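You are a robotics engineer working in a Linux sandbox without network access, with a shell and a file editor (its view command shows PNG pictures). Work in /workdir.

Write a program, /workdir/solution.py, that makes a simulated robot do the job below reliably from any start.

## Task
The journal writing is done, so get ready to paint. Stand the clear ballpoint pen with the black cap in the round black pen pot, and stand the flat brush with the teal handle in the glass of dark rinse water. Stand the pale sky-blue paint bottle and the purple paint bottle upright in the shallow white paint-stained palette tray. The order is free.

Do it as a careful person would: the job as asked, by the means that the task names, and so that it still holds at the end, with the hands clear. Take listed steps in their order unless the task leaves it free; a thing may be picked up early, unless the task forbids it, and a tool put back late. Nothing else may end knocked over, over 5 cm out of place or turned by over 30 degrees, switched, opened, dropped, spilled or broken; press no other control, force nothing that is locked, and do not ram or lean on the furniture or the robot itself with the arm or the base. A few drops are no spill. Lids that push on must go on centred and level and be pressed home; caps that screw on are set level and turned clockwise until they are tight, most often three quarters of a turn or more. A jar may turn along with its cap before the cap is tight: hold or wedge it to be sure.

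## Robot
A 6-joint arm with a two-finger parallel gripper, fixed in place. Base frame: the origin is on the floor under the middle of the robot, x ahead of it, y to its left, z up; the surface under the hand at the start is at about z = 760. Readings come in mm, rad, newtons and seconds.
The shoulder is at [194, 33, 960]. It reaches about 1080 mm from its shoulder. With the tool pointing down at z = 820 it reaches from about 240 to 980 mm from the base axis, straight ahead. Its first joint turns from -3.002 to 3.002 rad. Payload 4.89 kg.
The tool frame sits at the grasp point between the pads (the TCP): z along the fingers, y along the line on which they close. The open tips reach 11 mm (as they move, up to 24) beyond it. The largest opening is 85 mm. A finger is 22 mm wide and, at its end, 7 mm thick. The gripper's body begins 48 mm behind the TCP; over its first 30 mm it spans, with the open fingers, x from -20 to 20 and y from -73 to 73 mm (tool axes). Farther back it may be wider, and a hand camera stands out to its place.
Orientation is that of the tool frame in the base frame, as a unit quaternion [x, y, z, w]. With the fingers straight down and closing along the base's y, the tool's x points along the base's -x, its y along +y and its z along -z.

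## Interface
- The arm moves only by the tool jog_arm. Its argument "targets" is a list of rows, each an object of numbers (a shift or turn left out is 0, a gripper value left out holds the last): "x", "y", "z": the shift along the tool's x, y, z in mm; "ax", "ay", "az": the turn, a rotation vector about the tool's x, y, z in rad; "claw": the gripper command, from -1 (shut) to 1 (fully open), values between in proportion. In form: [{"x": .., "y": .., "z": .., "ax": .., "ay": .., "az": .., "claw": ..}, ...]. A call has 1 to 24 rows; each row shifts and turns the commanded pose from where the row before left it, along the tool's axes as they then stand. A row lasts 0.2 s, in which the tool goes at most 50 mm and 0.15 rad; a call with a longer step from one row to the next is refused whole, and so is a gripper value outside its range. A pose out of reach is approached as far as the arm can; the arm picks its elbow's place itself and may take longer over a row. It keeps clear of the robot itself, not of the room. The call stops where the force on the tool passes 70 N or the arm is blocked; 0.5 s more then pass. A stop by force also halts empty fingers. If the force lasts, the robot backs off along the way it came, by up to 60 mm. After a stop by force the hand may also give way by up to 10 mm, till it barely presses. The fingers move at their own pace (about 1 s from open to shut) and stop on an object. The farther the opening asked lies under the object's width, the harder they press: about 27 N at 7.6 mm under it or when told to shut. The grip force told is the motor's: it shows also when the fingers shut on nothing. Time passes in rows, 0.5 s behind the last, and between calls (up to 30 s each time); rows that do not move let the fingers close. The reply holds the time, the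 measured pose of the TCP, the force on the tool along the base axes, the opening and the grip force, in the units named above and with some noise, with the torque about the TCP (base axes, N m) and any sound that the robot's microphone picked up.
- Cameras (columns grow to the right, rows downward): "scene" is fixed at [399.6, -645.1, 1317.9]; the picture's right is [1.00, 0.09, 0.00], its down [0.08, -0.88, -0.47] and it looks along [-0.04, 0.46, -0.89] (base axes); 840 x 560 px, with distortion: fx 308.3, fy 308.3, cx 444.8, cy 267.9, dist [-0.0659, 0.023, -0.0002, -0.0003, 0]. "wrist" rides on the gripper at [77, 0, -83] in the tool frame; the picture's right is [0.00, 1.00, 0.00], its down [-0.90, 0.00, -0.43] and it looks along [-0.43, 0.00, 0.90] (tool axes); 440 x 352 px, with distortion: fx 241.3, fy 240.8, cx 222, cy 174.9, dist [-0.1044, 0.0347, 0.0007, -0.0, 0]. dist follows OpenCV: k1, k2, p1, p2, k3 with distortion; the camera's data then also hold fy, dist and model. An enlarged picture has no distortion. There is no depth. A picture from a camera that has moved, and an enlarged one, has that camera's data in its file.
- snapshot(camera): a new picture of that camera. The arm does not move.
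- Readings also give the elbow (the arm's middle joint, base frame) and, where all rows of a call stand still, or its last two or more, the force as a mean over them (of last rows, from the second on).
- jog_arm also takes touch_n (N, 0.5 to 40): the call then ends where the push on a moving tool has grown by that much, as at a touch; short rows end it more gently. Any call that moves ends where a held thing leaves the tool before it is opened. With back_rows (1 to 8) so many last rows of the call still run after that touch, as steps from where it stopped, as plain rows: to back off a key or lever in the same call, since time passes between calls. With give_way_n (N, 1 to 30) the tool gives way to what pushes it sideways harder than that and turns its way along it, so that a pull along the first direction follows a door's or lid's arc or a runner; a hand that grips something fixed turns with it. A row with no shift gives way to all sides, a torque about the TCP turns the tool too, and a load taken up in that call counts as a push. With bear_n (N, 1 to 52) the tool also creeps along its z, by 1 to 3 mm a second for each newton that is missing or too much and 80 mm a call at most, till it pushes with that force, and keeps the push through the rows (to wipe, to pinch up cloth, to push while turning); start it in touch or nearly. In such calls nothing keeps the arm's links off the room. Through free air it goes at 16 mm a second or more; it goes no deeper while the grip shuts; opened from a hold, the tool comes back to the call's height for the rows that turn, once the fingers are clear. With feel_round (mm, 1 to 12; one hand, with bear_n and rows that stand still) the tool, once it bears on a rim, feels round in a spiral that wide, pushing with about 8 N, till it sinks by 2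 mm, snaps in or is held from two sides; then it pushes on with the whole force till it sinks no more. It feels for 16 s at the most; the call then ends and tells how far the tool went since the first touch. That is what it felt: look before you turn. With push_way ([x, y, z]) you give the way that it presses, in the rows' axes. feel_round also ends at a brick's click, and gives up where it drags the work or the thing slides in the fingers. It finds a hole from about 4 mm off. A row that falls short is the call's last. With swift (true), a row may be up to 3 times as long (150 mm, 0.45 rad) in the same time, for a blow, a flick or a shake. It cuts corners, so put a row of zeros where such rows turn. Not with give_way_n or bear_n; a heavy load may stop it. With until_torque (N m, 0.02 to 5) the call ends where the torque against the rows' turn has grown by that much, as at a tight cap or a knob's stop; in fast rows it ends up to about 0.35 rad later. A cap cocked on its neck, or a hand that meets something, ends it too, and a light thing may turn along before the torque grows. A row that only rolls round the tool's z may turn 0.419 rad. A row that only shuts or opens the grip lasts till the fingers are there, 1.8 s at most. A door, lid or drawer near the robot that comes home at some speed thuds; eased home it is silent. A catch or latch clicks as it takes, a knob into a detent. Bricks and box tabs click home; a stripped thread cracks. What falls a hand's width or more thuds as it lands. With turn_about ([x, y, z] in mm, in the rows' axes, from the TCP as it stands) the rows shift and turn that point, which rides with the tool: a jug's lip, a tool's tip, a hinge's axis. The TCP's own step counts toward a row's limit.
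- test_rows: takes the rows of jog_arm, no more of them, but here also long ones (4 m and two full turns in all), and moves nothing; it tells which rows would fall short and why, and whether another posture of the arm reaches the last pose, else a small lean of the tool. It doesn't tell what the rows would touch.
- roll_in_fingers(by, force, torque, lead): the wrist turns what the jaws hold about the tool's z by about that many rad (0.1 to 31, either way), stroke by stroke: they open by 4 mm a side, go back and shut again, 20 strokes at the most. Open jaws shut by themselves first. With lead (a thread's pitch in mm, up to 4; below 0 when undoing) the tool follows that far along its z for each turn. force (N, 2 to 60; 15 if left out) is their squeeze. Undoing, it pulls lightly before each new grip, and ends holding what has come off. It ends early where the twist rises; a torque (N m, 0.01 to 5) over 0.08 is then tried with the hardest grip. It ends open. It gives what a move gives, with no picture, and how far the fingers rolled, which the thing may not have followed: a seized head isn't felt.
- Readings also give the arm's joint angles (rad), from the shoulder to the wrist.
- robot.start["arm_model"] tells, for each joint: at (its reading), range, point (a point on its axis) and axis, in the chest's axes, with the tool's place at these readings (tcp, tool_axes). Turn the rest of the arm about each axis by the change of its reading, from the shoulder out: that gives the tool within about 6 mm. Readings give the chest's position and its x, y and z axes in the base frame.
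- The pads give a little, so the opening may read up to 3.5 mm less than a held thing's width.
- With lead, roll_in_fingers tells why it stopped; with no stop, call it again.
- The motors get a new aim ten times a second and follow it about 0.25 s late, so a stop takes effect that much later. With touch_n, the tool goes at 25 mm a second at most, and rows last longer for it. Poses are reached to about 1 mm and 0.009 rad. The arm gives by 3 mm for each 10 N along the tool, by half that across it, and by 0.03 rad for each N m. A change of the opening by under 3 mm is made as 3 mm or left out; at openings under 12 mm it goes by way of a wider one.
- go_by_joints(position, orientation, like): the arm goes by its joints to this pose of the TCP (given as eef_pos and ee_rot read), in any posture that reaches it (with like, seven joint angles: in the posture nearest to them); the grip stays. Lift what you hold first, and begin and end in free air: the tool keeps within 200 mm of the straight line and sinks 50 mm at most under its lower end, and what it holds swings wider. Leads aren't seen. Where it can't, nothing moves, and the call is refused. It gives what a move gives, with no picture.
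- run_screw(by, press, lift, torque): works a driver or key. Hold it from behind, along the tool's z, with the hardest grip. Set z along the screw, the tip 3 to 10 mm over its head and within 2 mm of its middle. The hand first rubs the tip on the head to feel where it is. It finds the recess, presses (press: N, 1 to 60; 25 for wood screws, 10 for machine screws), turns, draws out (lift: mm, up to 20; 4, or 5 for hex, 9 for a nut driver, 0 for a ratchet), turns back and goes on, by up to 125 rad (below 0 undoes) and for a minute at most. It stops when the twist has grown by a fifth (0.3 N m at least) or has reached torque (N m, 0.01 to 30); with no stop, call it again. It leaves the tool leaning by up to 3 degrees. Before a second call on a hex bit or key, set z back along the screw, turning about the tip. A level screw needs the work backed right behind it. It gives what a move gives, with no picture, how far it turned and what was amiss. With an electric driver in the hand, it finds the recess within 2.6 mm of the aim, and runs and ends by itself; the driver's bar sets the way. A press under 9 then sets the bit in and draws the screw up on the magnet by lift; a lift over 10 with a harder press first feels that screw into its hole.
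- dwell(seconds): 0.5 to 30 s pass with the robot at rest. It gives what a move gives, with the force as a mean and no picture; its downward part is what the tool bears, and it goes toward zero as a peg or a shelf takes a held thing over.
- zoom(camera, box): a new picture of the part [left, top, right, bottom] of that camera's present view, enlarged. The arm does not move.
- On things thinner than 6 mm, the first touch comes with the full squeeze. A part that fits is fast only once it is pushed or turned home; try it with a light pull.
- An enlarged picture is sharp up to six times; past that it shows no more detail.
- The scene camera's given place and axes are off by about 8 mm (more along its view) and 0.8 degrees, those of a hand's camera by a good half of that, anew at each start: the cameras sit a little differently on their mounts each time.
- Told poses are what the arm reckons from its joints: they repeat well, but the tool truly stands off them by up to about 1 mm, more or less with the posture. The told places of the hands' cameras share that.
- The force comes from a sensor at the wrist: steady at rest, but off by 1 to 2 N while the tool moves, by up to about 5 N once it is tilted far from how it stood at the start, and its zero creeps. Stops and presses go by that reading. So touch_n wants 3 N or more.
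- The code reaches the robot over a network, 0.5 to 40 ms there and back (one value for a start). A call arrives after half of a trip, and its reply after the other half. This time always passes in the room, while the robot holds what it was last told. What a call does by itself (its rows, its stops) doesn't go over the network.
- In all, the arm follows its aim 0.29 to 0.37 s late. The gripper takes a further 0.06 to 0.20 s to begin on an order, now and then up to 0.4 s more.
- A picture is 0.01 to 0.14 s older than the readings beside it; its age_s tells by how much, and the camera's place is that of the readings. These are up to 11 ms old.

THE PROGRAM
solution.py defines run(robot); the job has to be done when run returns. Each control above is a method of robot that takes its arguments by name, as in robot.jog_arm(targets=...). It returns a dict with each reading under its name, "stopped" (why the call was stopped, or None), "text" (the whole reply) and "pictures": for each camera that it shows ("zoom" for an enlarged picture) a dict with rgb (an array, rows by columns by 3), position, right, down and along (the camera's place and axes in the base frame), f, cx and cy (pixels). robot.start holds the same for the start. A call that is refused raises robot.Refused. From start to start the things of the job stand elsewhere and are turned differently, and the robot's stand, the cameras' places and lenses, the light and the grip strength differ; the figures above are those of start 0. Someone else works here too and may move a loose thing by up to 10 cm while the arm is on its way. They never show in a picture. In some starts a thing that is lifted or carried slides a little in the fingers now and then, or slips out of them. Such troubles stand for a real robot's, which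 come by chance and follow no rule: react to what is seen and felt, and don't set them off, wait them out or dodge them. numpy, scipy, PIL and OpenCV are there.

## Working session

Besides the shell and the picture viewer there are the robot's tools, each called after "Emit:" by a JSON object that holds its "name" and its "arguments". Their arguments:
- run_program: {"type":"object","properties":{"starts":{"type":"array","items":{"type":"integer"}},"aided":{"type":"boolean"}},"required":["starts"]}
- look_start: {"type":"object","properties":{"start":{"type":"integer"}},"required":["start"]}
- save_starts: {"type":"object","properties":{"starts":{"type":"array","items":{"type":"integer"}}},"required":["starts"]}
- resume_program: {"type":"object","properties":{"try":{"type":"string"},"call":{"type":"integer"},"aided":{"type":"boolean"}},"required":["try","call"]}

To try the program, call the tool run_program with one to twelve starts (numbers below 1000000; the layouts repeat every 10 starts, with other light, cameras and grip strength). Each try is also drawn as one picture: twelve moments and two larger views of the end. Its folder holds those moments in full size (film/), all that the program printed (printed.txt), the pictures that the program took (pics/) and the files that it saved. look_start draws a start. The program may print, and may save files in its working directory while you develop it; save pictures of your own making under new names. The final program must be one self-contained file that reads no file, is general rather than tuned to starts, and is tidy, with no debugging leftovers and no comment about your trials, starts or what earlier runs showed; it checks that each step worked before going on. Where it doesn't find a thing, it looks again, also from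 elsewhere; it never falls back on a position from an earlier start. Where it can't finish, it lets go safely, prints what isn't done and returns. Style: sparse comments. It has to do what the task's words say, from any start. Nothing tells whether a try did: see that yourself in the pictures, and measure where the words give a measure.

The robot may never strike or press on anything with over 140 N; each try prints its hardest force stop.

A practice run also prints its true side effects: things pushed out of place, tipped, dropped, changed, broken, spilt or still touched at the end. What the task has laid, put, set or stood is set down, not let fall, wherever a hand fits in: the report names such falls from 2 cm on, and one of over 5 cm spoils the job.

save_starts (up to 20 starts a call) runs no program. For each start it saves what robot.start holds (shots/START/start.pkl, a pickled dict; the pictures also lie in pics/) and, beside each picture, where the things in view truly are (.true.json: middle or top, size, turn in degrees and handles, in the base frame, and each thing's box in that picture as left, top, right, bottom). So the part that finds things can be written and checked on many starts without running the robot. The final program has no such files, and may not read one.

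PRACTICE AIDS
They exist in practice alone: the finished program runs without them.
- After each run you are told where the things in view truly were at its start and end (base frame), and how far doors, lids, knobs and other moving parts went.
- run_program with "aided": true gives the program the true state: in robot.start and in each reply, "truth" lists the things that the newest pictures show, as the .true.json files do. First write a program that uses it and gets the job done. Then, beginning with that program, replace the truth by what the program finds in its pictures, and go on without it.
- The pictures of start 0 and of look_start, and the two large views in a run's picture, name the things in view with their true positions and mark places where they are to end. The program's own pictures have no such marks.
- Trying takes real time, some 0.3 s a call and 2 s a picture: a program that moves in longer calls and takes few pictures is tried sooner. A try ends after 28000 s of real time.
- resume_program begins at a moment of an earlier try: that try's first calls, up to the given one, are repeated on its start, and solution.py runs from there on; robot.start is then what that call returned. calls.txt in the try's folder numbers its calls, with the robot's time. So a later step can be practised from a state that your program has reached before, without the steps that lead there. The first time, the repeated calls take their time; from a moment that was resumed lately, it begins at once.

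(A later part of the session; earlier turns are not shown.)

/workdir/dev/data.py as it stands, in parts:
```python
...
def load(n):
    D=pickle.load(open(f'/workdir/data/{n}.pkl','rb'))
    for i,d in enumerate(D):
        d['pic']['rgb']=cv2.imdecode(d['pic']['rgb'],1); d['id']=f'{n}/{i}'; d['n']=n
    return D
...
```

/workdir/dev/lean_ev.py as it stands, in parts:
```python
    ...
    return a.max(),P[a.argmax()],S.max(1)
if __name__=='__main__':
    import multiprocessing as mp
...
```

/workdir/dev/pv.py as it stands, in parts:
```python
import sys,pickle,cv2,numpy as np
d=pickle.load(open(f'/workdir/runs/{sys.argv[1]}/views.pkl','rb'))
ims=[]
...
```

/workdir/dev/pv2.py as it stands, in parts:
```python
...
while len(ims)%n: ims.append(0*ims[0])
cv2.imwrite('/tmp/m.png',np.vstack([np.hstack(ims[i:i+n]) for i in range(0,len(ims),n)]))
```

Emit:
{"name": "run_program", "arguments": {"starts": [310,314,315,319], "aided": true}}

```text
start 310: the program ran to its end; ended at 421 s after 299 calls; force stops 0; side effects: none; picture: runs/034_start310/film.png
truly, at the start (base frame, mm): ballpoint pen middle [363.0, -661.0, 768.0], turned -175.0 degrees; pen pot middle [161.0, -467.0, 809.0], turned -179.0 degrees; flat brush middle [14.0, -586.0, 765.0], turned 49.0 degrees; rinse glass middle [424.0, -341.0, 800.0], turned 29.0 degrees; paint bottle middle [867.0, -438.0, 807.0], turned 37.0 degrees; palette tray top [606.0, -57.0, 764.0], turned -112.0 degrees; paint bottle middle [869.0, -473.0, 807.0], turned -73.0 degrees; palette tray middle [606.0, -57.0, 769.0], turned -112.0 degrees
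truly, at the end (base frame, mm): ballpoint pen middle [155.0, -470.0, 823.0], turned -110.0 degrees; pen pot middle [161.0, -468.0, 809.0], turned -179.0 degrees; flat brush middle [419.0, -373.0, 844.0], turned 84.0 degrees; rinse glass middle [424.0, -341.0, 800.0], turned 29.0 degrees; paint bottle middle [621.0, -22.0, 808.0], turned 120.0 degrees; palette tray top [606.0, -57.0, 764.0], turned -112.0 degrees; paint bottle middle [591.0, -92.0, 808.0], turned 58.0 degrees; pen cap middle [127.0, -498.0, 879.0], turned -110.0 degrees; paint towel middle [333.0, -798.0, 774.0], its own corners [[364.0, -690.0, 766.0], [353.0, -693.0, 772.0], [343.0, -685.0, 776.0], [368.0, -695.0, 783.0]], 27% lying open; kraft art board middle [125.0, -839.0, 761.0], turned -42.0 degrees
truly, parts that move: journal front pages turns from 0 (shut) to 183 (open) degrees: 180.8 at the start, 180.8 to 180.8 on the way, 180.8 at the end; blue paint flip lid turns from 0 (shut) to 150 (open) degrees: -0 at the start, -0 to 0.1 on the way, -0 at the end; pink clip jaw turns from 0 (shut) to 34 (open) degrees: 11.9 at the start, 11.9 to 11.9 on the way, 11.9 at the end; pink paint flip lid turns from 0 (shut) to 150 (open) degrees: -0 at the start, -0 to -0 on the way, -0 at the end; purple paint flip lid turns from 0 (shut) to 150 (open) degrees: -0 at the start, -0 to -0 on the way, -0 at the end; written journal page turns from 0 (shut) to 181 (open) degrees: -0 at the start, -0 to -0 on the way, -0 at the end; blank journal page turns from 0 (shut) to 181 (open) degrees: -0 at the start, -0 to -0 on the way, -0 at the end; stamp case lid turns from 0 (shut) to 175 (open) degrees: -0 at the start, -0 to -0 on the way, -0 at the end
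the brush slipped out of the fingers; looking for it
Done: the pen, the brush and both bottles are in their places.

start 314: the program ran to its end; ended at 387 s after 269 calls; force stops 0; side effects: none; picture: runs/034_start314/film.png
truly, at the start (base frame, mm): ballpoint pen middle [363.0, -661.0, 768.0], turned -175.0 degrees; pen pot middle [87.0, -699.0, 809.0], turned 104.0 degrees; flat brush middle [81.0, -558.0, 765.0], turned 49.0 degrees; rinse glass middle [270.0, -349.0, 800.0], turned 21.0 degrees; paint bottle middle [867.0, -438.0, 807.0], turned 37.0 degrees; palette tray top [625.0, -34.0, 764.0], turned -84.0 degrees; paint bottle middle [869.0, -473.0, 807.0], turned -73.0 degrees; palette tray middle [625.0, -34.0, 769.0], turned -84.0 degrees; pebble picture offcut middle [718.0, -202.0, 764.0], its own corners [[713.0, -181.0, 764.0], [700.0, -190.0, 764.0], [723.0, -223.0, 763.0], [736.0, -214.0, 764.0]], 100% lying open
truly, at the end (base frame, mm): ballpoint pen middle [82.0, -696.0, 823.0], turned 124.0 degrees; pen pot middle [87.0, -699.0, 809.0], turned 104.0 degrees; flat brush middle [238.0, -350.0, 844.0], turned 2.0 degrees; rinse glass middle [270.0, -349.0, 800.0], turned 21.0 degrees; paint bottle middle [630.0, -70.0, 808.0], turned 51.0 degrees; paint bottle middle [620.0, 6.0, 808.0], turned -30.0 degrees; pen cap middle [45.0, -681.0, 878.0], turned 124.0 degrees; kraft art board middle [125.0, -839.0, 761.0], turned -42.0 degrees; paint towel middle [333.0, -798.0, 774.0], its own corners [[364.0, -690.0, 766.0], [353.0, -693.0, 772.0], [343.0, -685.0, 776.0], [368.0, -696.0, 783.0]], 27% lying open; wooden stamp middle [25.0, -972.0, 773.0], turned -138.0 degrees; wooden stamp middle [78.0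, -1025.0, 773.0], turned -131.0 degrees; wooden stamp middle [11.0, -1057.0, 773.0], turned -129.0 degrees; heat tool middle [265.0, -1043.0, 784.0], turned 163.0 degrees; heat tool switch middle [290.0, -1051.0, 812.0], slid to 0.0 (shut 0.0, open 12.0)
truly, parts that move: journal front pages turns from 0 (shut) to 183 (open) degrees: 180.8 at the start, 180.8 to 180.8 on the way, 180.8 at the end; blue paint flip lid turns from 0 (shut) to 150 (open) degrees: -0 at the start, -0 to 0.4 on the way, -0 at the end; pink clip jaw turns from 0 (shut) to 34 (open) degrees: 11.9 at the start, 11.9 to 11.9 on the way, 11.9 at the end; pink paint flip lid turns from 0 (shut) to 150 (open) degrees: -0 at the start, -0 to -0 on the way, -0 at the end; purple paint flip lid turns from 0 (shut) to 150 (open) degrees: -0 at the start, -0 to -0 on the way, -0 at the end; written journal page turns from 0 (shut) to 181 (open) degrees: -0 at the start, -0 to -0 on the way, -0 at the end; blank journal page turns from 0 (shut) to 181 (open) degrees: -0 at the start, -0 to -0 on the way, -0 at the end; stamp case lid turns from 0 (shut) to 175 (open) degrees: -0 at the start, -0 to -0 on the way, -0 at the end
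the brush slipped out of the fingers; looking for it
Done: the pen, the brush and both bottles are in their places.

start 315: the program ran to its end; ended at 454 s after 314 calls; force stops 0; side effects: none; picture: runs/034_start315/film.png
truly, at the start (base frame, mm): ballpoint pen middle [674.0, -211.0, 768.0], turned -130.0 degrees; pen pot middle [368.0, -457.0, 809.0], turned 174.0 degrees; flat brush middle [391.0, -219.0, 765.0], turned -127.0 degrees; rinse glass middle [490.0, 86.0, 800.0], turned -87.0 degrees; paint bottle middle [873.0, 303.0, 807.0], turned 82.0 degrees; palette tray top [434.0, 318.0, 764.0], turned -82.0 degrees; paint bottle middle [899.0, 280.0, 807.0], turned -28.0 degrees; pen cap middle [631.0, -265.0, 769.0], turned -130.0 degrees; paint towel middle [750.0, -329.0, 774.0], its own corners [[695.0, -231.0, 766.0], [690.0, -240.0, 772.0], [677.0, -242.0, 776.0], [702.0, -232.0, 783.0]], 27% lying open; written journal page middle [812.0, -89.0, 775.0], turned to -0.0 degrees (shut 0.0, open 181.0); art journal middle [815.0, -89.0, 769.0], turned -61.0 degrees; journal front pages middle [748.0, 29.0, 771.0], turned to 180.8 degrees (shut 0.0, open 183.0)
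truly, at the end (base frame, mm): ballpoint pen middle [362.0, -455.0, 822.0], turned 159.0 degrees; pen pot middle [368.0, -457.0, 809.0], turned 174.0 degrees; flat brush middle [488.0, 118.0, 844.0], turned -88.0 degrees; rinse glass middle [490.0, 86.0, 800.0], turned -87.0 degrees; paint bottle middle [431.0, 357.0, 808.0], turned -154.0 degrees; palette tray top [434.0, 318.0, 764.0], turned -82.0 degrees; paint bottle middle [439.0, 279.0, 808.0], turned 66.0 degrees; pen cap middle [322.0, -452.0, 878.0], turned 159.0 degrees; kraft art board middle [632.0, -505.0, 761.0], turned 3.0 degrees; wooden stamp middle [655.0, -670.0, 773.0], turned -93.0 degrees
truly, parts that move: written journal page turns from 0 (shut) to 181 (open) degrees: -0 at the start, -0 to -0 on the way, -0 at the end; journal front pages turns from 0 (shut) to 183 (open) degrees: 180.8 at the start, 180.8 to 180.8 on the way, 180.8 at the end; blue paint flip lid turns from 0 (shut) to 150 (open) degrees: -0 at the start, -0 to 0.3 on the way, -0 at the end; pink paint flip lid turns from 0 (shut) to 150 (open) degrees: -0 at the start, -0 to -0 on the way, -0 at the end; purple paint flip lid turns from 0 (shut) to 150 (open) degrees: -0 at the start, -0 to 0.1 on the way, -0 at the end; pink clip jaw turns from 0 (shut) to 34 (open) degrees: 11.9 at the start, 11.9 to 11.9 on the way, 11.9 at the end; stamp case lid turns from 0 (shut) to 175 (open) degrees: -0 at the start, -0 to -0 on the way, -0 at the end; heat tool switch slides from 0 (shut) to 12 (open) mm: 0 at the start, 0 to 0 on the way, 0 at the end
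the blue would not go into the tray
Done: the pen, the brush and both bottles are in their places.

start 319: the program ran to its end; ended at 371 s after 258 calls; force stops 0; side effects: none; picture: runs/034_start319/film.png
truly, at the start (base frame, mm): ballpoint pen middle [624.0, -261.0, 768.0], turned -130.0 degrees; pen pot middle [418.0, -598.0, 809.0], turned -79.0 degrees; flat brush middle [474.0, -198.0, 765.0], turned 78.0 degrees; rinse glass middle [456.0, -27.0, 800.0], turned 55.0 degrees; paint bottle middle [823.0, 253.0, 807.0], turned 82.0 degrees; palette tray top [361.0, 246.0, 764.0], turned -22.0 degrees; paint bottle middle [849.0, 230.0, 807.0], turned -28.0 degrees; blue paint flip lid middle [823.0, 253.0, 859.0], turned to -0.0 degrees (shut 0.0, open 150.0); pebble picture offcut middle [550.0, 315.0, 764.0], its own corners [[532.0, 327.0, 764.0], [529.0, 311.0, 764.0], [568.0, 303.0, 763.0], [571.0, 319.0, 764.0]], 100% lying open; paint bottle cap middle [823.0, 253.0, 848.0], turned 82.0 degrees; purple paint flip lid middle [849.0, 230.0, 859.0], turned to -0.0 degrees (shut 0.0, open 150.0); paint bottle cap middle [849.0, 230.0, 848.0], turned -28.0 degrees; night picture middle [605.0, 359.0, 764.0], its own corners [[585.0, 393.0, 764.0], [575.0, 334.0, 764.0], [624.0, 325.0, 764.0], [635.0, 384.0, 764.0]], 100% lying open; tree picture middle [647.0, 342.0, 765.0], its own corners [[672.0, 411.0, 764.0], [573.0, 335.0, 764.0], [622.0, 272.0, 763.0], [721.0, 348.0, 766.0]], 100% lying open; cream paper sheet middle [592.0, 362.0, 763.0], its own corners [[521.0, 427.0, 763.0], [514.0, 307.0, 763.0], [663.0, 298.0, 763.0], [671.0, 418.0, 763.0]], 100% lying open; pink paint flip lid middle [866.0, 199.0, 859.0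], turned to -0.0 degrees (shut 0.0, open 150.0)
truly, at the end (base frame, mm): ballpoint pen middle [412.0, -597.0, 822.0], turned 155.0 degrees; pen pot middle [418.0, -598.0, 809.0], turned -79.0 degrees; flat brush middle [471.0, 1.0, 844.0], turned -117.0 degrees; rinse glass middle [456.0, -27.0, 800.0], turned 55.0 degrees; paint bottle middle [397.0, 233.0, 808.0], turned 49.0 degrees; palette tray top [361.0, 246.0, 764.0], turned -22.0 degrees; pen cap middle [372.0, -602.0, 878.0], turned 155.0 degrees; kraft art board middle [582.0, -555.0, 761.0], turned 3.0 degrees; wooden stamp middle [605.0, -720.0, 773.0], turned -93.0 degrees; wooden stamp middle [680.0, -720.0, 773.0], turned -86.0 degrees; wooden stamp middle [655.0, -790.0, 773.0], turned -84.0 degrees; paint towel middle [700.0, -379.0, 774.0], its own corners [[645.0, -281.0, 766.0], [640.0, -290.0, 772.0], [627.0, -292.0, 776.0], [652.0, -282.0, 783.0]], 27% lying open; wooden stamp middle [730.0, -790.0, 773.0], turned -98.0 degrees
truly, parts that move: blue paint flip lid turns from 0 (shut) to 150 (open) degrees: -0 at the start, -0 to 0.7 on the way, -0 at the end; purple paint flip lid turns from 0 (shut) to 150 (open) degrees: -0 at the start, -0 to 0.2 on the way, 0 at the end; pink paint flip lid turns from 0 (shut) to 150 (open) degrees: -0 at the start, -0 to -0 on the way, -0 at the end; journal front pages turns from 0 (shut) to 183 (open) degrees: 180.8 at the start, 180.8 to 180.8 on the way, 180.8 at the end; written journal page turns from 0 (shut) to 181 (open) degrees: -0 at the start, -0 to -0 on the way, -0 at the end; pink clip jaw turns from 0 (shut) to 34 (open) degrees: 11.9 at the start, 11.9 to 11.9 on the way, 11.9 at the end; stamp case lid turns from 0 (shut) to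 175 (open) degrees: -0 at the start, -0 to -0 on the way, -0 at the end; heat tool switch slides from 0 (shut) to 12 (open) mm: 0 at the start, 0 to 0 on the way, 0 at the end
Done: the pen, the brush and both bottles are in their places.
```

```bash
cd /workdir/runs/033_start315; ls; ls pics | wc -l; ls pics | head; head -c 1500 calls.txt; echo; wc -l calls.txt; cat pics/$(ls pics | grep json | sed -n 5p); ls film
```

```text
calls.txt
film
film.png
pics
printed.txt
solution.py
1510
000_scene.json
000_scene.png
000_wrist.json
000_wrist.png
004_wrist.json
004_wrist.png
009_wrist.json
009_wrist.png
014_wrist.json
014_wrist.png
1 0.1 s test_rows
2 3.4 s jog_arm
3 4.2 s jog_arm
4 4.2 s snapshot
5 4.4 s test_rows
6 6.5 s jog_arm
7 7.3 s jog_arm
8 7.4 s snapshot
9 7.6 s test_rows
10 10.6 s jog_arm
11 12.3 s jog_arm
12 12.3 s snapshot
13 12.5 s test_rows
14 14.8 s jog_arm
15 15.6 s jog_arm
16 15.7 s snapshot
17 15.9 s test_rows
18 18.1 s jog_arm
19 18.9 s jog_arm
20 18.9 s snapshot
21 21.0 s jog_arm
22 21.9 s jog_arm
23 21.9 s snapshot
24 24.3 s jog_arm
25 25.1 s jog_arm
26 25.1 s snapshot
27 28.4 s jog_arm
28 30.0 s jog_arm
29 30.1 s snapshot
30 32.9 s jog_arm
31 33.7 s jog_arm
32 33.7 s snapshot
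33 37.0 s jog_arm
34 37.8 s jog_arm
35 37.8 s snapshot
36 40.4 s jog_arm
37 42.1 s jog_arm
38 42.1 s snapshot
39 42.4 s test_rows
40 48.6 s jog_arm
41 50.3 s jog_arm
42 51.1 s jog_arm
43 51.1 s snapshot
44 54.4 s jog_arm
45 55.2 s jog_arm
46 55.2 s snapshot
47 58.5 s jog_arm
48 59.3 s jog_arm
49 59.3 s snapshot
50 61.9 s jog_arm
51 62.7 s jog_arm
52 62.7 s snapshot
53 66.1 s test_rows
54 70.4 s jog_arm
55 71.2 s jog_arm
56 71.2 s snapshot
57 77.1 s jog_arm
58 78.8 s jog_arm
59 78.8 s snapshot
60 85.5 s jog_arm
61 86.3 s jog_arm
62 86.3 s snapshot
63 93.4 s jog_arm
64 94.2 s jog_arm
65 94.2 s snapshot
66 95.9 s jog_arm
67 96.7 s jog_arm
68 96.7 s snapshot
69 99.6 s jog_arm
70 100.4 s jog_arm
71 100.4 s snapshot
72 102.1 s jog_arm
73 104.1 s jog_arm
74 104.9 s jog_arm
75 104.9 s snapshot
76 108.5 s jog_arm
77 109.7 s jog_arm
78 111.1 s jog_arm
79 114.9 s jog_arm
80 115.7 s jog_arm
81 115.7 s snapshot
82 118.0 s 
3013 calls.txt
{"position": [458.7, -34.8, 1199.5], "right": [0.1281, 0.9917, -0.0042], "down": [0.972, -0.1246, 0.1996], "along": [0.1974, -0.0296, -0.9799], "f": 241.3, "cx": 222.0, "cy": 174.9, "fy": 240.8, "dist": [-0.1044, 0.0347, 0.0007, -0.0, 0], "model": "radial", "age_s": 0.045}00_0s.png
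01_77s.png
02_168s.png
03_326s.png
04_625s.png
05_854s.png
06_1170s.png
07_1598s.png
08_2182s.png
09_2551s.png
10_2980s.png
11_3349s.png
```

```bash
cd /workdir/runs/034_start315; grep -n "stand_bottle\|locate\|rate_again\|put_back\|pick" log.txt | head -60
```

```text
34:   locate (pot) -> ([368.3, -457.3, 857.0, 0.0, 90.0] _)
38:   locate (glass) -> ([490.5, 86.0, 840.0, 0.0, 90.0] _)
43:   locate (tray) -> ([434.6, 317.7, 777.0, 98.0, 0.0] _)
47:   locate (blue) -> ([872.6, 303.2, 851.5, 0.0, 90.0] _)
49:>> pick (blue)
53:   locate (blue) -> ([873.0, 302.0, 851.5, 0.0, 90.0] _)
64:   pick (blue) -> None
68:   locate (tray) -> ([434.5, 317.7, 777.0, 98.0, 0.0] _)
69:>> stand_bottle (blue [434.5, 317.7, 777.0, 98.0, 0.0] False)
73:   rate_again (tray _) -> 0.77
76:   stand_bottle (blue [434.5, 317.7, 777.0, 98.0, 0.0] False) -> False
80:   locate (tray) -> ([434.6, 317.7, 777.0, 97.9, 0.0] _)
81:>> stand_bottle (blue [434.6, 317.7, 777.0, 97.9, 0.0] True)
86:   stand_bottle (blue [434.6, 317.7, 777.0, 97.9, 0.0] True) -> False
90:   locate (tray) -> ([434.6, 317.7, 777.0, 277.8, 0.0] _)
91:>> stand_bottle (blue [434.6, 317.7, 777.0, 277.8, 0.0] True)
96:   stand_bottle (blue [434.6, 317.7, 777.0, 277.8, 0.0] True) -> False
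100:   locate (tray) -> ([434.6, 317.7, 777.0, 277.7, 0.0] _)
101:>> stand_bottle (blue [434.6, 317.7, 777.0, 277.7, 0.0] True)
106:   stand_bottle (blue [434.6, 317.7, 777.0, 277.7, 0.0] True) -> False
107:>> put_back ()
112:   put_back () -> None
117:   locate (tray) -> ([434.5, 317.6, 777.0, 98.0, 0.0] _)
121:   locate (blue) -> ([877.3, 312.0, 851.5, 0.0, 90.0] _)
123:>> pick (blue)
127:   locate (blue) -> ([877.3, 311.2, 851.5, 0.0, 90.0] _)
138:   pick (blue) -> None
142:   locate (tray) -> ([434.6, 318.0, 777.0, 97.9, 0.0] _)
143:>> stand_bottle (blue [434.6, 318.0, 777.0, 97.9, 0.0] False)
147:   rate_again (tray _) -> 0.90
151:   stand_bottle (blue [434.6, 318.0, 777.0, 97.9, 0.0] False) -> True
156:   locate (tray) -> ([434.5, 318.0, 777.0, 98.0, 0.0] _)
160:   locate (blue) -> ([431.5, 356.6, 851.5, 0.0, 90.0] _)
166:   locate (tray) -> ([434.3, 317.8, 777.0, 98.0, 0.0] _)
170:   locate (purple) -> ([899.1, 278.7, 851.5, 0.0, 90.0] _)
172:>> pick (purple)
176:   locate (purple) -> ([899.1, 278.4, 851.5, 0.0, 90.0] _)
187:   pick (purple) -> None
191:   locate (tray) -> ([434.7, 318.0, 777.0, 98.1, 0.0] _)
192:>> stand_bottle (purple [434.7, 318.0, 777.0, 98.1, 0.0] False)
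196:   rate_again (tray _) -> 1.00
200:   stand_bottle (purple [434.7, 318.0, 777.0, 98.1, 0.0] False) -> True
205:   locate (tray) -> ([434.5, 317.8, 777.0, 97.9, 0.0] _)
209:   locate (purple) -> ([438.6, 280.1, 851.5, 0.0, 90.0] _)
215:   locate (glass) -> ([490.6, 85.7, 840.0, 0.0, 90.0] _)
218:>> pick (brush)
222:   locate (brush) -> ([390.7, -218.6, 766.0, 233.1, 0.0] _)
234:   pick (brush) -> None
238:   locate (glass) -> ([490.3, 85.9, 840.0, 0.0, 90.0] _)
246:   rate_again (glass _) -> 0.33
253:   locate (glass) -> ([490.3, 85.5, 840.0, 0.0, 90.0] _)
268:   locate (glass) -> ([489.6, 85.3, 840.0, 0.0, 90.0] _)
278:   locate (pot) -> ([368.7, -457.1, 857.0, 0.0, 90.0] _)
281:>> pick (pen)
285:   locate (pen) -> ([674.6, -211.6, 768.0, 49.3, 0.0] _)
297:   pick (pen) -> None
301:   locate (pot) -> ([369.7, -456.3, 857.0, 0.0, 90.0] _)
309:   rate_again (pot _) -> 1.00
318:   locate (pot) -> ([369.4, -458.7, 857.0, 0.0, 90.0] _)
328:   locate (tray) -> ([434.5, 317.7, 777.0, 98.0, 0.0] _)
```

```bash
cd /workdir/runs/034_start315; sed -n 47,162p log.txt; sed -n 232,272p log.txt
```

```text
   locate (blue) -> ([872.6, 303.2, 851.5, 0.0, 90.0] _)
   is_home (blue) -> False
>> pick (blue)
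      t=92.9 p=[879.6, 249.5, 965.2] a=[-83.0, -14.0] w=85.2 g=0.1 F=[0.3, 0.0, 0.9]  
      #19 real 97s [-2.7  4.4  9.9]
   examine (blue [872.6, 303.2, 851.5, 0.0, 90.0]) -> (1.00 [873.0, 302.0, 851.5, 0.0, 90.0] _)
   locate (blue) -> ([873.0, 302.0, 851.5, 0.0, 90.0] _)
      t=96.3 p=[862.9, 314.9, 917.0] a=[-52.0, 10.0] w=85.2 g=0.1 F=[-0.1, -0.1, -0.2]  
      #20 real 101s [-2.8  4.4  9.8]
   follow_up blue (0.97 [874.4, 303.0, 851.5, 0.0, 90.0]) ok
      t=98.2 p=[864.2, 316.2, 916.5] a=[-52.0, 10.0] w=52.5 g=0.0 F=[0.1, 0.2, -0.3]  
      t=100.2 p=[867.3, 311.7, 883.4] a=[-52.0, 10.0] w=52.5 g=0.2 F=[0.1, 0.3, 0.5]  
      #21 real 104s [-2.8  4.3  9.8]
   follow_up blue (0.99 [873.1, 303.2, 851.5, 0.0, 90.0]) ok
      t=104.6 p=[874.4, 303.2, 823.6] a=[-52.0, 10.0] w=52.5 g=0.1 F=[-0.2, -0.1, -0.1]  
      t=106.0 p=[874.4, 303.3, 823.8] a=[-52.0, 10.0] w=34.5 g=35.1 F=[-0.2, 0.0, 0.5]  
      t=107.4 p=[874.2, 303.2, 883.9] a=[-52.0, 10.0] w=28.8 g=34.6 F=[0.1, 0.2, -0.6] stopped in row 4: the held thing left the tool 
   pick (blue) -> None
      t=111.2 p=[510.8, 256.8, 966.8] a=[-97.0, -13.0] w=28.8 g=34.7 F=[0.1, -0.2, -0.5]  
      #22 real 117s [-2.8  4.3  9.8]
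   examine (tray [434.6, 317.7, 777.0, 98.0, 0.0]) -> (0.97 [434.5, 317.7, 777.0, 98.0, 0.0] _)
   locate (tray) -> ([434.5, 317.7, 777.0, 98.0, 0.0] _)
>> stand_bottle (blue [434.5, 317.7, 777.0, 98.0, 0.0] False)
      t=114.5 p=[439.3, 280.4, 940.1] a=[-95.0, 10.0] w=28.8 g=35.2 F=[0.2, 0.1, -0.6]  
      t=117.8 p=[439.8, 280.3, 881.6] a=[-95.0, 10.0] w=28.8 g=34.6 F=[0.5, 0.5, 0.7] stopped in row 14: TOUCH 
      #23 real 126s 
   rate_again (tray _) -> 0.77
      t=119.8 p=[439.9, 280.3, 881.6] a=[-95.0, 10.0] w=28.8 g=34.5 F=[0.6, 0.4, 0.3] stopped in row 3: TOUCH 
      t=121.0 p=[439.2, 279.9, 939.7] a=[-95.0, 10.0] w=28.8 g=34.7 F=[0.0, 0.3, -1.2]  
   stand_bottle (blue [434.5, 317.7, 777.0, 98.0, 0.0] False) -> False
      t=123.3 p=[510.9, 256.2, 966.0] a=[-97.0, -13.0] w=28.8 g=34.8 F=[0.1, 0.1, -1.0]  
      #24 real 135s 
   examine (tray [434.5, 317.7, 777.0, 98.0, 0.0]) -> (0.98 [434.6, 317.7, 777.0, 97.9, 0.0] _)
   locate (tray) -> ([434.6, 317.7, 777.0, 97.9, 0.0] _)
>> stand_bottle (blue [434.6, 317.7, 777.0, 97.9, 0.0] True)
      t=127.2 p=[439.6, 279.6, 940.3] a=[-95.0, 10.0] w=28.8 g=35.5 F=[0.1, 0.3, -0.8]  
      t=130.5 p=[439.9, 279.7, 881.6] a=[-95.0, 10.0] w=28.8 g=35.0 F=[0.8, 0.5, 0.7] stopped in row 14: TOUCH 
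      t=131.6 p=[440.0, 279.7, 881.6] a=[-95.0, 10.0] w=28.8 g=35.1 F=[0.5, 0.4, 0.8] stopped in row 3: TOUCH 
      t=132.8 p=[439.2, 280.5, 940.3] a=[-95.0, 10.0] w=28.8 g=34.8 F=[0.0, 0.4, -1.0]  
   stand_bottle (blue [434.6, 317.7, 777.0, 97.9, 0.0] True) -> False
      t=134.4 p=[510.5, 256.8, 967.7] a=[-97.0, -13.0] w=28.8 g=34.6 F=[-0.1, 0.0, -0.8]  
      #25 real 149s 
   examine (tray [434.6, 317.7, 777.0, 97.9, 0.0]) -> (0.97 [434.6, 317.7, 777.0, 277.8, 0.0] _)
   locate (tray) -> ([434.6, 317.7, 777.0, 277.8, 0.0] _)
>> stand_bottle (blue [434.6, 317.7, 777.0, 277.8, 0.0] True)
      t=137.7 p=[439.6, 279.9, 939.3] a=[-95.0, 10.0] w=28.8 g=34.4 F=[0.8, 0.2, -0.3]  
      t=141.0 p=[440.3, 279.8, 881.8] a=[-95.0, 10.0] w=28.8 g=34.9 F=[-0.1, 0.5, 0.6] stopped in row 14: TOUCH 
      t=142.0 p=[440.3, 279.8, 881.8] a=[-95.0, 10.0] w=28.8 g=34.4 F=[0.1, 0.4, 0.2] stopped in row 3: TOUCH 
      t=143.2 p=[439.3, 278.9, 939.8] a=[-95.0, 10.0] w=28.8 g=34.7 F=[0.5, 0.4, -1.3]  
   stand_bottle (blue [434.6, 317.7, 777.0, 277.8, 0.0] True) -> False
      t=144.8 p=[511.0, 255.9, 967.5] a=[-97.0, -13.0] w=28.8 g=34.5 F=[-0.4, 0.2, -0.7]  
      #26 real 163s 
   examine (tray [434.6, 317.7, 777.0, 277.8, 0.0]) -> (0.97 [434.6, 317.7, 777.0, 277.7, 0.0] _)
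   locate (tray) -> ([434.6, 317.7, 777.0, 277.7, 0.0] _)
>> stand_bottle (blue [434.6, 317.7, 777.0, 277.7, 0.0] True)
      t=148.0 p=[439.2, 280.1, 939.1] a=[-95.0, 10.0] w=28.8 g=35.1 F=[0.0, -0.3, -0.1]  
      t=151.3 p=[439.9, 280.1, 882.1] a=[-95.0, 10.0] w=28.8 g=34.7 F=[0.1, 0.7, 0.7] stopped in row 14: TOUCH 
      t=152.3 p=[439.9, 280.1, 882.1] a=[-95.0, 10.0] w=28.8 g=34.3 F=[0.0, 0.7, 0.7] stopped in row 3: TOUCH 
      t=153.5 p=[439.8, 280.0, 940.0] a=[-95.0, 10.0] w=28.8 g=34.5 F=[0.2, 0.3, -1.1]  
   stand_bottle (blue [434.6, 317.7, 777.0, 277.7, 0.0] True) -> False
>> put_back ()
      t=157.7 p=[874.2, 304.9, 896.1] a=[-52.0, 10.0] w=28.8 g=34.8 F=[-0.1, 0.4, -0.6]  
      t=159.9 p=[874.4, 305.0, 881.3] a=[-52.0, 10.0] w=28.8 g=34.3 F=[-0.2, 0.3, 0.4] stopped in row 8: TOUCH 
      t=161.1 p=[874.4, 305.0, 881.4] a=[-52.0, 10.0] w=49.2 g=0.1 F=[-0.2, 0.4, -0.1]  
      t=162.5 p=[867.6, 314.6, 945.4] a=[-52.0, 10.0] w=49.2 g=0.0 F=[0.1, 0.2, -0.7]  
   put_back () -> None
>> is_home (blue)
      t=165.1 p=[487.8, 323.2, 963.5] a=[7.0, -14.0] w=85.2 g=0.1 F=[1.0, 0.7, 0.1]  
      #27 real 184s 
   examine (tray [434.6, 317.7, 777.0, 277.7, 0.0]) -> (1.00 [434.5, 317.6, 777.0, 98.0, 0.0] _)
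   locate (tray) -> ([434.5, 317.6, 777.0, 98.0, 0.0] _)
      t=169.6 p=[881.6, 250.1, 967.7] a=[-83.0, -14.0] w=85.2 g=0.1 F=[-0.2, 0.1, -0.2]  
      #28 real 188s 
   examine (blue [874.4, 303.0, 851.5, 0.0, 90.0]) -> (0.99 [877.3, 312.0, 851.5, 0.0, 90.0] _)
   locate (blue) -> ([877.3, 312.0, 851.5, 0.0, 90.0] _)
   is_home (blue) -> False
>> pick (blue)
      t=172.0 p=[884.5, 257.4, 965.6] a=[-83.0, -14.0] w=85.2 g=0.0 F=[0.1, 0.0, 0.3]  
      #29 real 190s 
   examine (blue [877.3, 312.0, 851.5, 0.0, 90.0]) -> (1.00 [877.3, 311.2, 851.5, 0.0, 90.0] _)
   locate (blue) -> ([877.3, 311.2, 851.5, 0.0, 90.0] _)
      t=175.8 p=[868.2, 324.6, 916.1] a=[-53.0, 10.0] w=85.2 g=0.0 F=[-0.2, -0.2, 0.2]  
      #30 real 194s 
   follow_up blue (0.94 [876.3, 312.0, 851.5, 0.0, 90.0]) ok
      t=178.9 p=[866.2, 325.6, 916.0] a=[-53.0, 10.0] w=52.5 g=0.0 F=[-0.1, -0.2, -0.5]  
      t=180.9 p=[869.5, 320.2, 884.1] a=[-53.0, 10.0] w=52.5 g=0.0 F=[-0.1, 0.0, 0.0]  
      #31 real 197s 
   follow_up blue (0.99 [876.8, 312.3, 851.5, 0.0, 90.0]) ok
      t=185.0 p=[876.4, 312.4, 822.5] a=[-53.0, 10.0] w=52.5 g=0.0 F=[0.1, 0.4, 0.1]  
      t=186.4 p=[876.4, 312.4, 822.7] a=[-53.0, 10.0] w=34.8 g=34.8 F=[0.3, 0.3, 0.2]  
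      t=187.8 p=[876.4, 312.5, 882.0] a=[-53.0, 10.0] w=34.8 g=34.9 F=[0.0, 0.3, -1.2]  
   pick (blue) -> None
      t=191.7 p=[513.5, 258.0, 964.8] a=[23.0, -13.0] w=34.5 g=35.1 F=[0.5, 0.6, -1.1]  
      #32 real 209s 
   examine (tray [434.5, 317.6, 777.0, 98.0, 0.0]) -> (0.99 [434.6, 318.0, 777.0, 97.9, 0.0] _)
   locate (tray) -> ([434.6, 318.0, 777.0, 97.9, 0.0] _)
>> stand_bottle (blue [434.6, 318.0, 777.0, 97.9, 0.0] False)
      t=195.4 p=[429.4, 354.7, 938.4] a=[65.0, 10.0] w=33.6 g=34.8 F=[-0.3, 0.1, -0.7]  
      t=199.6 p=[430.5, 355.3, 850.3] a=[65.0, 10.0] w=33.6 g=34.7 F=[-0.4, -0.5, -0.3]  
      #33 real 221s 
   rate_again (tray _) -> 0.90
      t=203.6 p=[430.0, 356.1, 823.9] a=[65.0, 10.0] w=33.6 g=34.8 F=[-0.3, -0.5, 0.6] stopped in row 13: TOUCH 
      t=204.8 p=[430.0, 356.1, 823.9] a=[65.0, 10.0] w=54.9 g=0.0 F=[-0.1, 0.0, -0.1]  
      t=206.2 p=[424.0, 345.8, 888.1] a=[65.0, 10.0] w=54.9 g=0.1 F=[0.0, 0.0, 0.0]  
   stand_bottle (blue [434.6, 318.0, 777.0, 97.9, 0.0] False) -> True
>> is_home (blue)
      t=208.3 p=[427.3, 371.8, 966.0] a=[98.0, -14.0] w=84.9 g=0.0 F=[0.4, 0.3, -0.5]  
      #34 real 231s 
   examine (tray [434.6, 318.0, 777.0, 97.9, 0.0]) -> (1.00 [434.5, 318.0, 777.0, 98.0, 0.0] _)
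   locate (tray) -> ([434.5, 318.0, 777.0, 98.0, 0.0] _)
      t=210.8 p=[423.9, 411.4, 965.3] a=[98.0, -14.0] w=84.9 g=0.0 F=[0.2, 0.2, -0.4]  
      #35 real 234s 
   examine (blue [431.5, 357.0, 851.5, 0.0, 90.0]) -> (1.00 [431.5, 356.6, 851.5, 0.0, 90.0] _)
   locate (blue) -> ([431.5, 356.6, 851.5, 0.0, 90.0] _)
   is_home (blue) -> True
>> is_home (purple)
      t=290.5 p=[401.3, -203.5, 784.6] a=[53.0, 0.0] w=9.6 g=34.7 F=[-0.2, 0.2, -0.2]  
      t=291.9 p=[401.6, -203.7, 844.8] a=[53.0, 0.0] w=9.6 g=34.8 F=[0.0, 0.5, -0.3]  
   pick (brush) -> None
      t=296.2 p=[587.6, 80.0, 1013.2] a=[52.0, -14.0] w=9.6 g=34.7 F=[0.6, -0.2, -0.8]  
      #49 real 323s 
   examine (glass [490.6, 85.7, 840.0, 0.0, 90.0]) -> (0.95 [490.3, 85.9, 840.0, 0.0, 90.0] _)
   locate (glass) -> ([490.3, 85.9, 840.0, 0.0, 90.0] _)
>> stand_stick (brush [490.3, 85.9, 840.0, 0.0, 90.0] False)
      t=300.5 p=[494.4, 131.1, 983.6] a=[85.0, 59.0] w=9.6 g=34.9 F=[-0.5, 1.2, 0.1]  
      #50 real 328s 
   hold brush 120 [118.   0.  31.] 3
      t=304.3 p=[494.4, 131.4, 942.6] a=[85.0, 59.0] w=9.6 g=35.1 F=[-0.4, 0.9, -0.2]  
      t=306.8 p=[492.5, 109.5, 903.9] a=[85.0, 59.0] w=9.6 g=34.8 F=[-0.4, 1.0, -0.1]  
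      #51 real 337s 
   rate_again (glass _) -> 0.33
      t=308.8 p=[494.3, 131.4, 952.6] a=[85.0, 59.0] w=9.6 g=34.6 F=[-0.4, 0.9, -0.5]  
      t=309.9 p=[494.2, 131.5, 982.9] a=[85.0, 59.0] w=9.6 g=34.8 F=[-0.3, 1.2, -0.7]  
   stand_stick (brush [490.3, 85.9, 840.0, 0.0, 90.0] False) -> False
      t=312.9 p=[576.4, 129.7, 1013.7] a=[83.0, -14.0] w=9.6 g=34.2 F=[-0.1, 0.7, -0.3]  
      #52 real 345s 
   examine (glass [490.3, 85.9, 840.0, 0.0, 90.0]) -> (0.95 [490.3, 85.5, 840.0, 0.0, 90.0] _)
   locate (glass) -> ([490.3, 85.5, 840.0, 0.0, 90.0] _)
>> stand_stick (brush [490.3, 85.5, 840.0, 0.0, 90.0] True)
      t=317.4 p=[486.1, 130.9, 982.9] a=[95.0, 59.0] w=9.6 g=34.6 F=[0.2, 0.9, 0.0]  
      #53 real 350s 
   hold brush 120 [118.   0.  25.] 1
      t=320.9 p=[485.7, 130.3, 942.7] a=[95.0, 59.0] w=9.6 g=35.2 F=[-0.2, 0.8, -0.4]  
      t=323.3 p=[487.8, 109.2, 904.3] a=[95.0, 59.0] w=9.6 g=34.6 F=[-0.3, 1.2, -0.3]  
      t=327.7 p=[488.3, 109.7, 877.9] a=[95.0, 59.0] w=9.6 g=35.1 F=[-0.1, 1.1, 0.0] stopped in row 20: TOUCH 
      t=329.8 p=[488.3, 109.8, 880.1] a=[95.0, 59.0] w=31.5 g=0.1 F=[-0.2, 1.5, 0.2]  
      t=331.2 p=[492.6, 54.4, 913.3] a=[95.0, 59.0] w=32.1 g=0.1 F=[-0.1, 1.5, -0.3]  
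   stand_stick (brush [490.3, 85.5, 840.0, 0.0, 90.0] True) -> True
>> is_home (brush)
      t=334.8 p=[446.3, 118.0, 985.1] a=[142.0, -14.0] w=85.2 g=0.1 F=[-0.1, 0.0, -0.5]  
      #54 real 371s 
   examine (glass [490.3, 85.5, 840.0, 0.0, 90.0]) -> (0.86 [489.6, 85.3, 840.0, 0.0, 90.0] _)
   locate (glass) -> ([489.6, 85.3, 840.0, 0.0, 90.0] _)
   leaning 1.0 with last 0.03
      t=337.5 p=[498.4, 79.3, 996.5] a=[142.0, 10.0] w=85.2 g=0.0 F=[0.3, 0.9, -0.7]  
      #55 real 374s 
   leaning 1.0 with last 0.98
```

```bash
cd /workdir/dev; cat > lp.py <<'E'
"""lp.py run first last : lists a clean run's calls with the camera places; lp.py run -m n n n : montage."""
import sys,json,os,cv2,numpy as np
r=f'/workdir/runs/{sys.argv[1]}'
if sys.argv[2]=='-m':
    ims=[]
    for i in map(int,sys.argv[3:]):
        im=cv2.imread(f'{r}/pics/{i:03d}_wrist.png'); im=np.ascontiguousarray((255*(im/255.)**0.7).astype(np.uint8))
        cv2.putText(im,f'#{i}',(5,20),0,0.6,(0,255,255),2); ims.append(im)
    n=min(4,len(ims))
    while len(ims)%n: ims.append(0*ims[0])
    cv2.imwrite('/tmp/m.png',np.vstack([np.hstack(ims[i:i+n]) for i in range(0,len(ims),n)]))
else:
    out=[]
    for l in open(r+'/calls.txt'):
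        n,t,_,k=l.split()[:4]; n=int(n)
        if not int(sys.argv[2])<=n<=int(sys.argv[3]): continue
        f=f'{r}/pics/{n:03d}_wrist.json'
        if k=='snapshot':
            d=json.load(open(f)); p=np.array(d['position']); a=np.array(d['along']); 
            out.append(f"SNAP {n} t={t} cam={p.round().astype(int).tolist()} at={(p+a*(765-p[2])/a[2])[:2].round().astype(int).tolist()}\n")
        else: out.append(f'{k[0]}{t} ')
    print(''.join(out))
E
python lp.py 033_start315 60 330
```

```text
Traceback (most recent call last):
  File "/workdir/dev/lp.py", line 19, in <module>
    d=json.load(open(f)); p=np.array(d['position']); a=np.array(d['along']);
                ~~~~^^^
FileNotFoundError: [Errno 2] No such file or directory: '/workdir/runs/033_start315/pics/065_wrist.json'
```

```bash
cd /workdir/runs/033_start315; ls pics | grep png | head -90 | tr '\n' ' '; echo; grep snapshot calls.txt | head -90 | cut -d' ' -f1 | tr '\n' ' '
```

```text
000_scene.png 000_wrist.png 004_wrist.png 009_wrist.png 014_wrist.png 018_wrist.png 023_wrist.png 026_wrist.png 030_wrist.png 034_wrist.png 037_wrist.png 041_wrist.png 045_wrist.png 051_wrist.png 055_wrist.png 058_wrist.png 062_wrist.png 067_wrist.png 071_wrist.png 075_wrist.png 079_wrist.png 082_wrist.png 086_wrist.png 091_wrist.png 098_wrist.png 1001_wrist.png 1004_wrist.png 1007_wrist.png 1011_wrist.png 1015_wrist.png 1020_wrist.png 1025_wrist.png 1029_wrist.png 1033_wrist.png 1036_wrist.png 1039_wrist.png 103_wrist.png 1043_wrist.png 1053_wrist.png 1057_wrist.png 1061_wrist.png 1069_wrist.png 1073_wrist.png 1077_wrist.png 1081_wrist.png 1085_wrist.png 1089_wrist.png 1093_wrist.png 1099_wrist.png 1103_wrist.png 1107_wrist.png 1110_wrist.png 1114_wrist.png 1118_wrist.png 111_wrist.png 1121_wrist.png 1125_wrist.png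 1129_wrist.png 1133_wrist.png 1137_wrist.png 1141_wrist.png 1144_wrist.png 1147_wrist.png 1151_wrist.png 1155_wrist.png 1159_wrist.png 1164_wrist.png 1169_wrist.png 116_wrist.png 1174_wrist.png 1178_wrist.png 1182_wrist.png 1186_wrist.png 1190_wrist.png 1193_wrist.png 1197_wrist.png 1202_wrist.png 1206_wrist.png 1209_wrist.png 120_wrist.png 1212_wrist.png 1216_wrist.png 1220_wrist.png 1225_wrist.png 1229_wrist.png 1234_wrist.png 1238_wrist.png 1242_wrist.png 1246_wrist.png 124_wrist.png 
4 8 12 16 20 23 26 29 32 35 38 43 46 49 52 56 59 62 65 68 71 75 81 85 92 96 100 104 107 110 114 121 124 127 130 134 148 152 156 160 164 172 175 178 181 185 194 199 206 210 214 218 222 226 235 239 243 247 255 260 264 268 272 276 281 285 289 292 296 301 305 309 313 318 323 327 331 335 339 342 346 351 355 359 363 367 371 375 379 384 
```

```bash
cd /workdir/dev; cat > lp.py <<'E'
"""lp.py run first last : lists a clean run's calls with the camera places; lp.py run -m n n n : montage (call numbers)."""
import sys,json,os,cv2,numpy as np
def files(run):
    r=f'/workdir/runs/{run}'
    nums=sorted(int(f.split('_')[0]) for f in os.listdir(r+'/pics') if f.endswith('wrist.png'))[1:]
    calls=[l.split() for l in open(r+'/calls.txt')]
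    snaps=[int(c[0]) for c in calls if c[3]=='snapshot']
    assert len(snaps)==len(nums),(len(snaps),len(nums))
    return calls,{c:f'{r}/pics/{n:03d}_wrist' for c,n in zip(snaps,nums)}
if __name__=='__main__':
  calls,F=files(sys.argv[1])
  if sys.argv[2]=='-m':
    ims=[]
    for i in map(int,sys.argv[3:]):
        im=cv2.imread(F[i]+'.png'); im=np.ascontiguousarray((255*(im/255.)**0.7).astype(np.uint8))
        cv2.putText(im,f'#{i}',(5,20),0,0.6,(0,255,255),2); ims.append(im)
    n=min(4,len(ims))
    while len(ims)%n: ims.append(0*ims[0])
    cv2.imwrite('/tmp/m.png',np.vstack([np.hstack(ims[i:i+n]) for i in range(0,len(ims),n)]))
  else:
    out=[]
    for n,t,_,k in (c[:4] for c in calls):
        n=int(n)
        if not int(sys.argv[2])<=n<=int(sys.argv[3]): continue
        if k=='snapshot':
            d=json.load(open(F[n]+'.json')); p=np.array(d['position']); a=np.array(d['along']); 
            out.append(f"SNAP {n} t={t} cam={p.round().astype(int).tolist()} at={(p+a*(765-p[2])/a[2])[:2].round().astype(int).tolist()}\n")
        else: out.append(f'{k[0]}{float(t):.0f} ')
    print(''.join(out))
E
python lp.py 033_start315 60 330
```

```text
j86 j86 SNAP 62 t=86.3 cam=[436, 318, 1065] at=[484, 355]
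j93 j94 SNAP 65 t=94.2 cam=[873, 302, 1066] at=[882, 242]
j96 j97 SNAP 68 t=96.7 cam=[873, 301, 1064] at=[883, 242]
j100 j100 SNAP 71 t=100.4 cam=[808, 387, 985] at=[905, 263]
j102 j104 j105 SNAP 75 t=104.9 cam=[813, 383, 952] at=[895, 277]
j108 j110 j111 j115 j116 SNAP 81 t=115.7 cam=[519, 312, 1065] at=[510, 246]
j118 j122 j123 SNAP 85 t=123.1 cam=[448, 370, 921] at=[439, 259]
j126 j128 j129 t129 j130 j131 SNAP 92 t=131.4 cam=[434, 318, 1065] at=[412, 262]
t132 j133 j134 SNAP 96 t=133.6 cam=[441, 281, 1065] at=[418, 225]
t134 j135 j136 SNAP 100 t=135.7 cam=[434, 317, 1066] at=[412, 261]
t136 j139 j140 SNAP 104 t=139.8 cam=[899, 277, 1067] at=[853, 239]
j141 j142 SNAP 107 t=142.1 cam=[899, 280, 1066] at=[853, 242]
j146 j147 SNAP 110 t=146.8 cam=[842, 370, 985] at=[927, 237]
j148 j150 j151 SNAP 114 t=151.1 cam=[846, 365, 953] at=[918, 251]
j154 j156 j157 j160 j161 j162 SNAP 121 t=162.2 cam=[434, 317, 1066] at=[496, 310]
j165 j166 SNAP 124 t=165.6 cam=[737, 264, 1064] at=[774, 216]
j167 j168 SNAP 127 t=167.9 cam=[738, 244, 1064] at=[775, 196]
j172 j172 SNAP 130 t=172.3 cam=[666, 208, 982] at=[759, 254]
j174 j177 j177 SNAP 134 t=177.4 cam=[665, 208, 927] at=[735, 240]
j180 j184 j185 j186 j188 j193 j199 j204 j205 j206 t206 j208 j209 SNAP 148 t=208.6 cam=[434, 318, 1064] at=[443, 257]
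t210 j210 j211 SNAP 152 t=211.3 cam=[429, 368, 1065] at=[436, 307]
t212 j213 j214 SNAP 156 t=213.7 cam=[431, 365, 1065] at=[438, 304]
t214 j220 j221 SNAP 160 t=220.6 cam=[426, 389, 1011] at=[438, 303]
j222 j225 j226 SNAP 164 t=225.7 cam=[427, 388, 958] at=[437, 321]
j229 j232 j233 j234 j236 j238 j239 SNAP 172 t=238.6 cam=[434, 317, 1065] at=[427, 378]
j240 j241 SNAP 175 t=241.3 cam=[428, 383, 1065] at=[404, 441]
j243 j244 SNAP 178 t=243.7 cam=[425, 365, 1065] at=[401, 423]
j246 j247 SNAP 181 t=247.0 cam=[422, 389, 1012] at=[435, 303]
j248 j251 j252 SNAP 185 t=252.1 cam=[423, 389, 957] at=[434, 322]
j255 j258 j259 j260 j262 t262 j265 j266 SNAP 194 t=266.2 cam=[450, 84, 1066] at=[575, 386]
t267 j270 j275 j275 SNAP 199 t=275.4 cam=[561, 363, 860] at=[300, 431]
j279 j280 j282 t282 j284 j285 SNAP 206 t=284.8 cam=[435, 313, 1065] at=[378, 338]
t286 j286 j287 SNAP 210 t=287.3 cam=[442, 395, 1065] at=[383, 404]
t288 j290 j291 SNAP 214 t=290.7 cam=[492, 85, 1064] at=[469, 142]
t298 j300 j301 SNAP 218 t=301.0 cam=[391, -220, 1063] at=[429, -171]
t302 j303 j304 SNAP 222 t=303.7 cam=[356, -264, 963] at=[413, -189]
j305 j308 j309 SNAP 226 t=309.2 cam=[357, -263, 900] at=[397, -211]
j311 j314 j315 j316 j318 t318 j322 j323 SNAP 235 t=322.9 cam=[569, 95, 1114] at=[559, 165]
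t323 j326 j327 SNAP 239 t=327.1 cam=[508, 22, 960] at=[-17, 1958]
t328 j330 j330 SNAP 243 t=330.5 cam=[518, 28, 1013] at=[307, 475]
j333 j336 j337 SNAP 247 t=336.7 cam=[527, 10, 934] at=[386, 311]
j341 j342 j343 j344 t344 j347 j347 SNAP 255 t=347.4 cam=[491, 87, 1089] at=[440, 125]
t348 j353 j357 j358 SNAP 260 t=357.6 cam=[582, 124, 1064] at=[387, 41]
t358 j363 j364 SNAP 264 t=363.8 cam=[397, 47, 1066] at=[596, 128]
t364 j366 j366 SNAP 268 t=366.3 cam=[491, 87, 1066] at=[527, 134]
t367 j370 j371 SNAP 272 t=370.7 cam=[491, 90, 1065] at=[442, 126]
t371 j372 j373 SNAP 276 t=373.2 cam=[539, 89, 1066] at=[416, 181]
t374 j379 j382 j382 SNAP 281 t=382.4 cam=[437, 20, 1066] at=[446, 40]
t383 j384 j385 SNAP 285 t=385.2 cam=[501, 88, 1210] at=[467, 4]
t385 j390 j391 SNAP 289 t=391.3 cam=[502, 88, 1210] at=[536, 169]
j394 j395 SNAP 292 t=395.0 cam=[483, 104, 1065] at=[519, 152]
t396 j399 j399 SNAP 296 t=399.4 cam=[490, 95, 1065] at=[441, 131]
t400 j405 j408 j409 SNAP 301 t=408.9 cam=[536, 167, 1065] at=[439, 42]
t409 j412 j413 SNAP 305 t=413.3 cam=[542, 22, 1065] at=[523, 36]
t414 j419 j419 SNAP 309 t=419.4 cam=[496, 72, 963] at=[457, 156]
j421 j424 j425 SNAP 313 t=424.9 cam=[489, 80, 901] at=[463, 138]
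j426 t426 j428 j428 SNAP 318 t=428.4 cam=[484, 102, 1065] at=[446, 149]
t429 j435 j437 j438 SNAP 323 t=438.1 cam=[491, 95, 1065] at=[442, 56]
t439 j440 j441 SNAP 327 t=441.0 cam=[529, 216, 1064] at=[404, 120]
t442 j443 j444 
```

```bash
cd /workdir/dev; python lp.py 033_start315 -m 121 124 130 134 148 152 160 172 175 181 194 199
```

```text
(no output)
```

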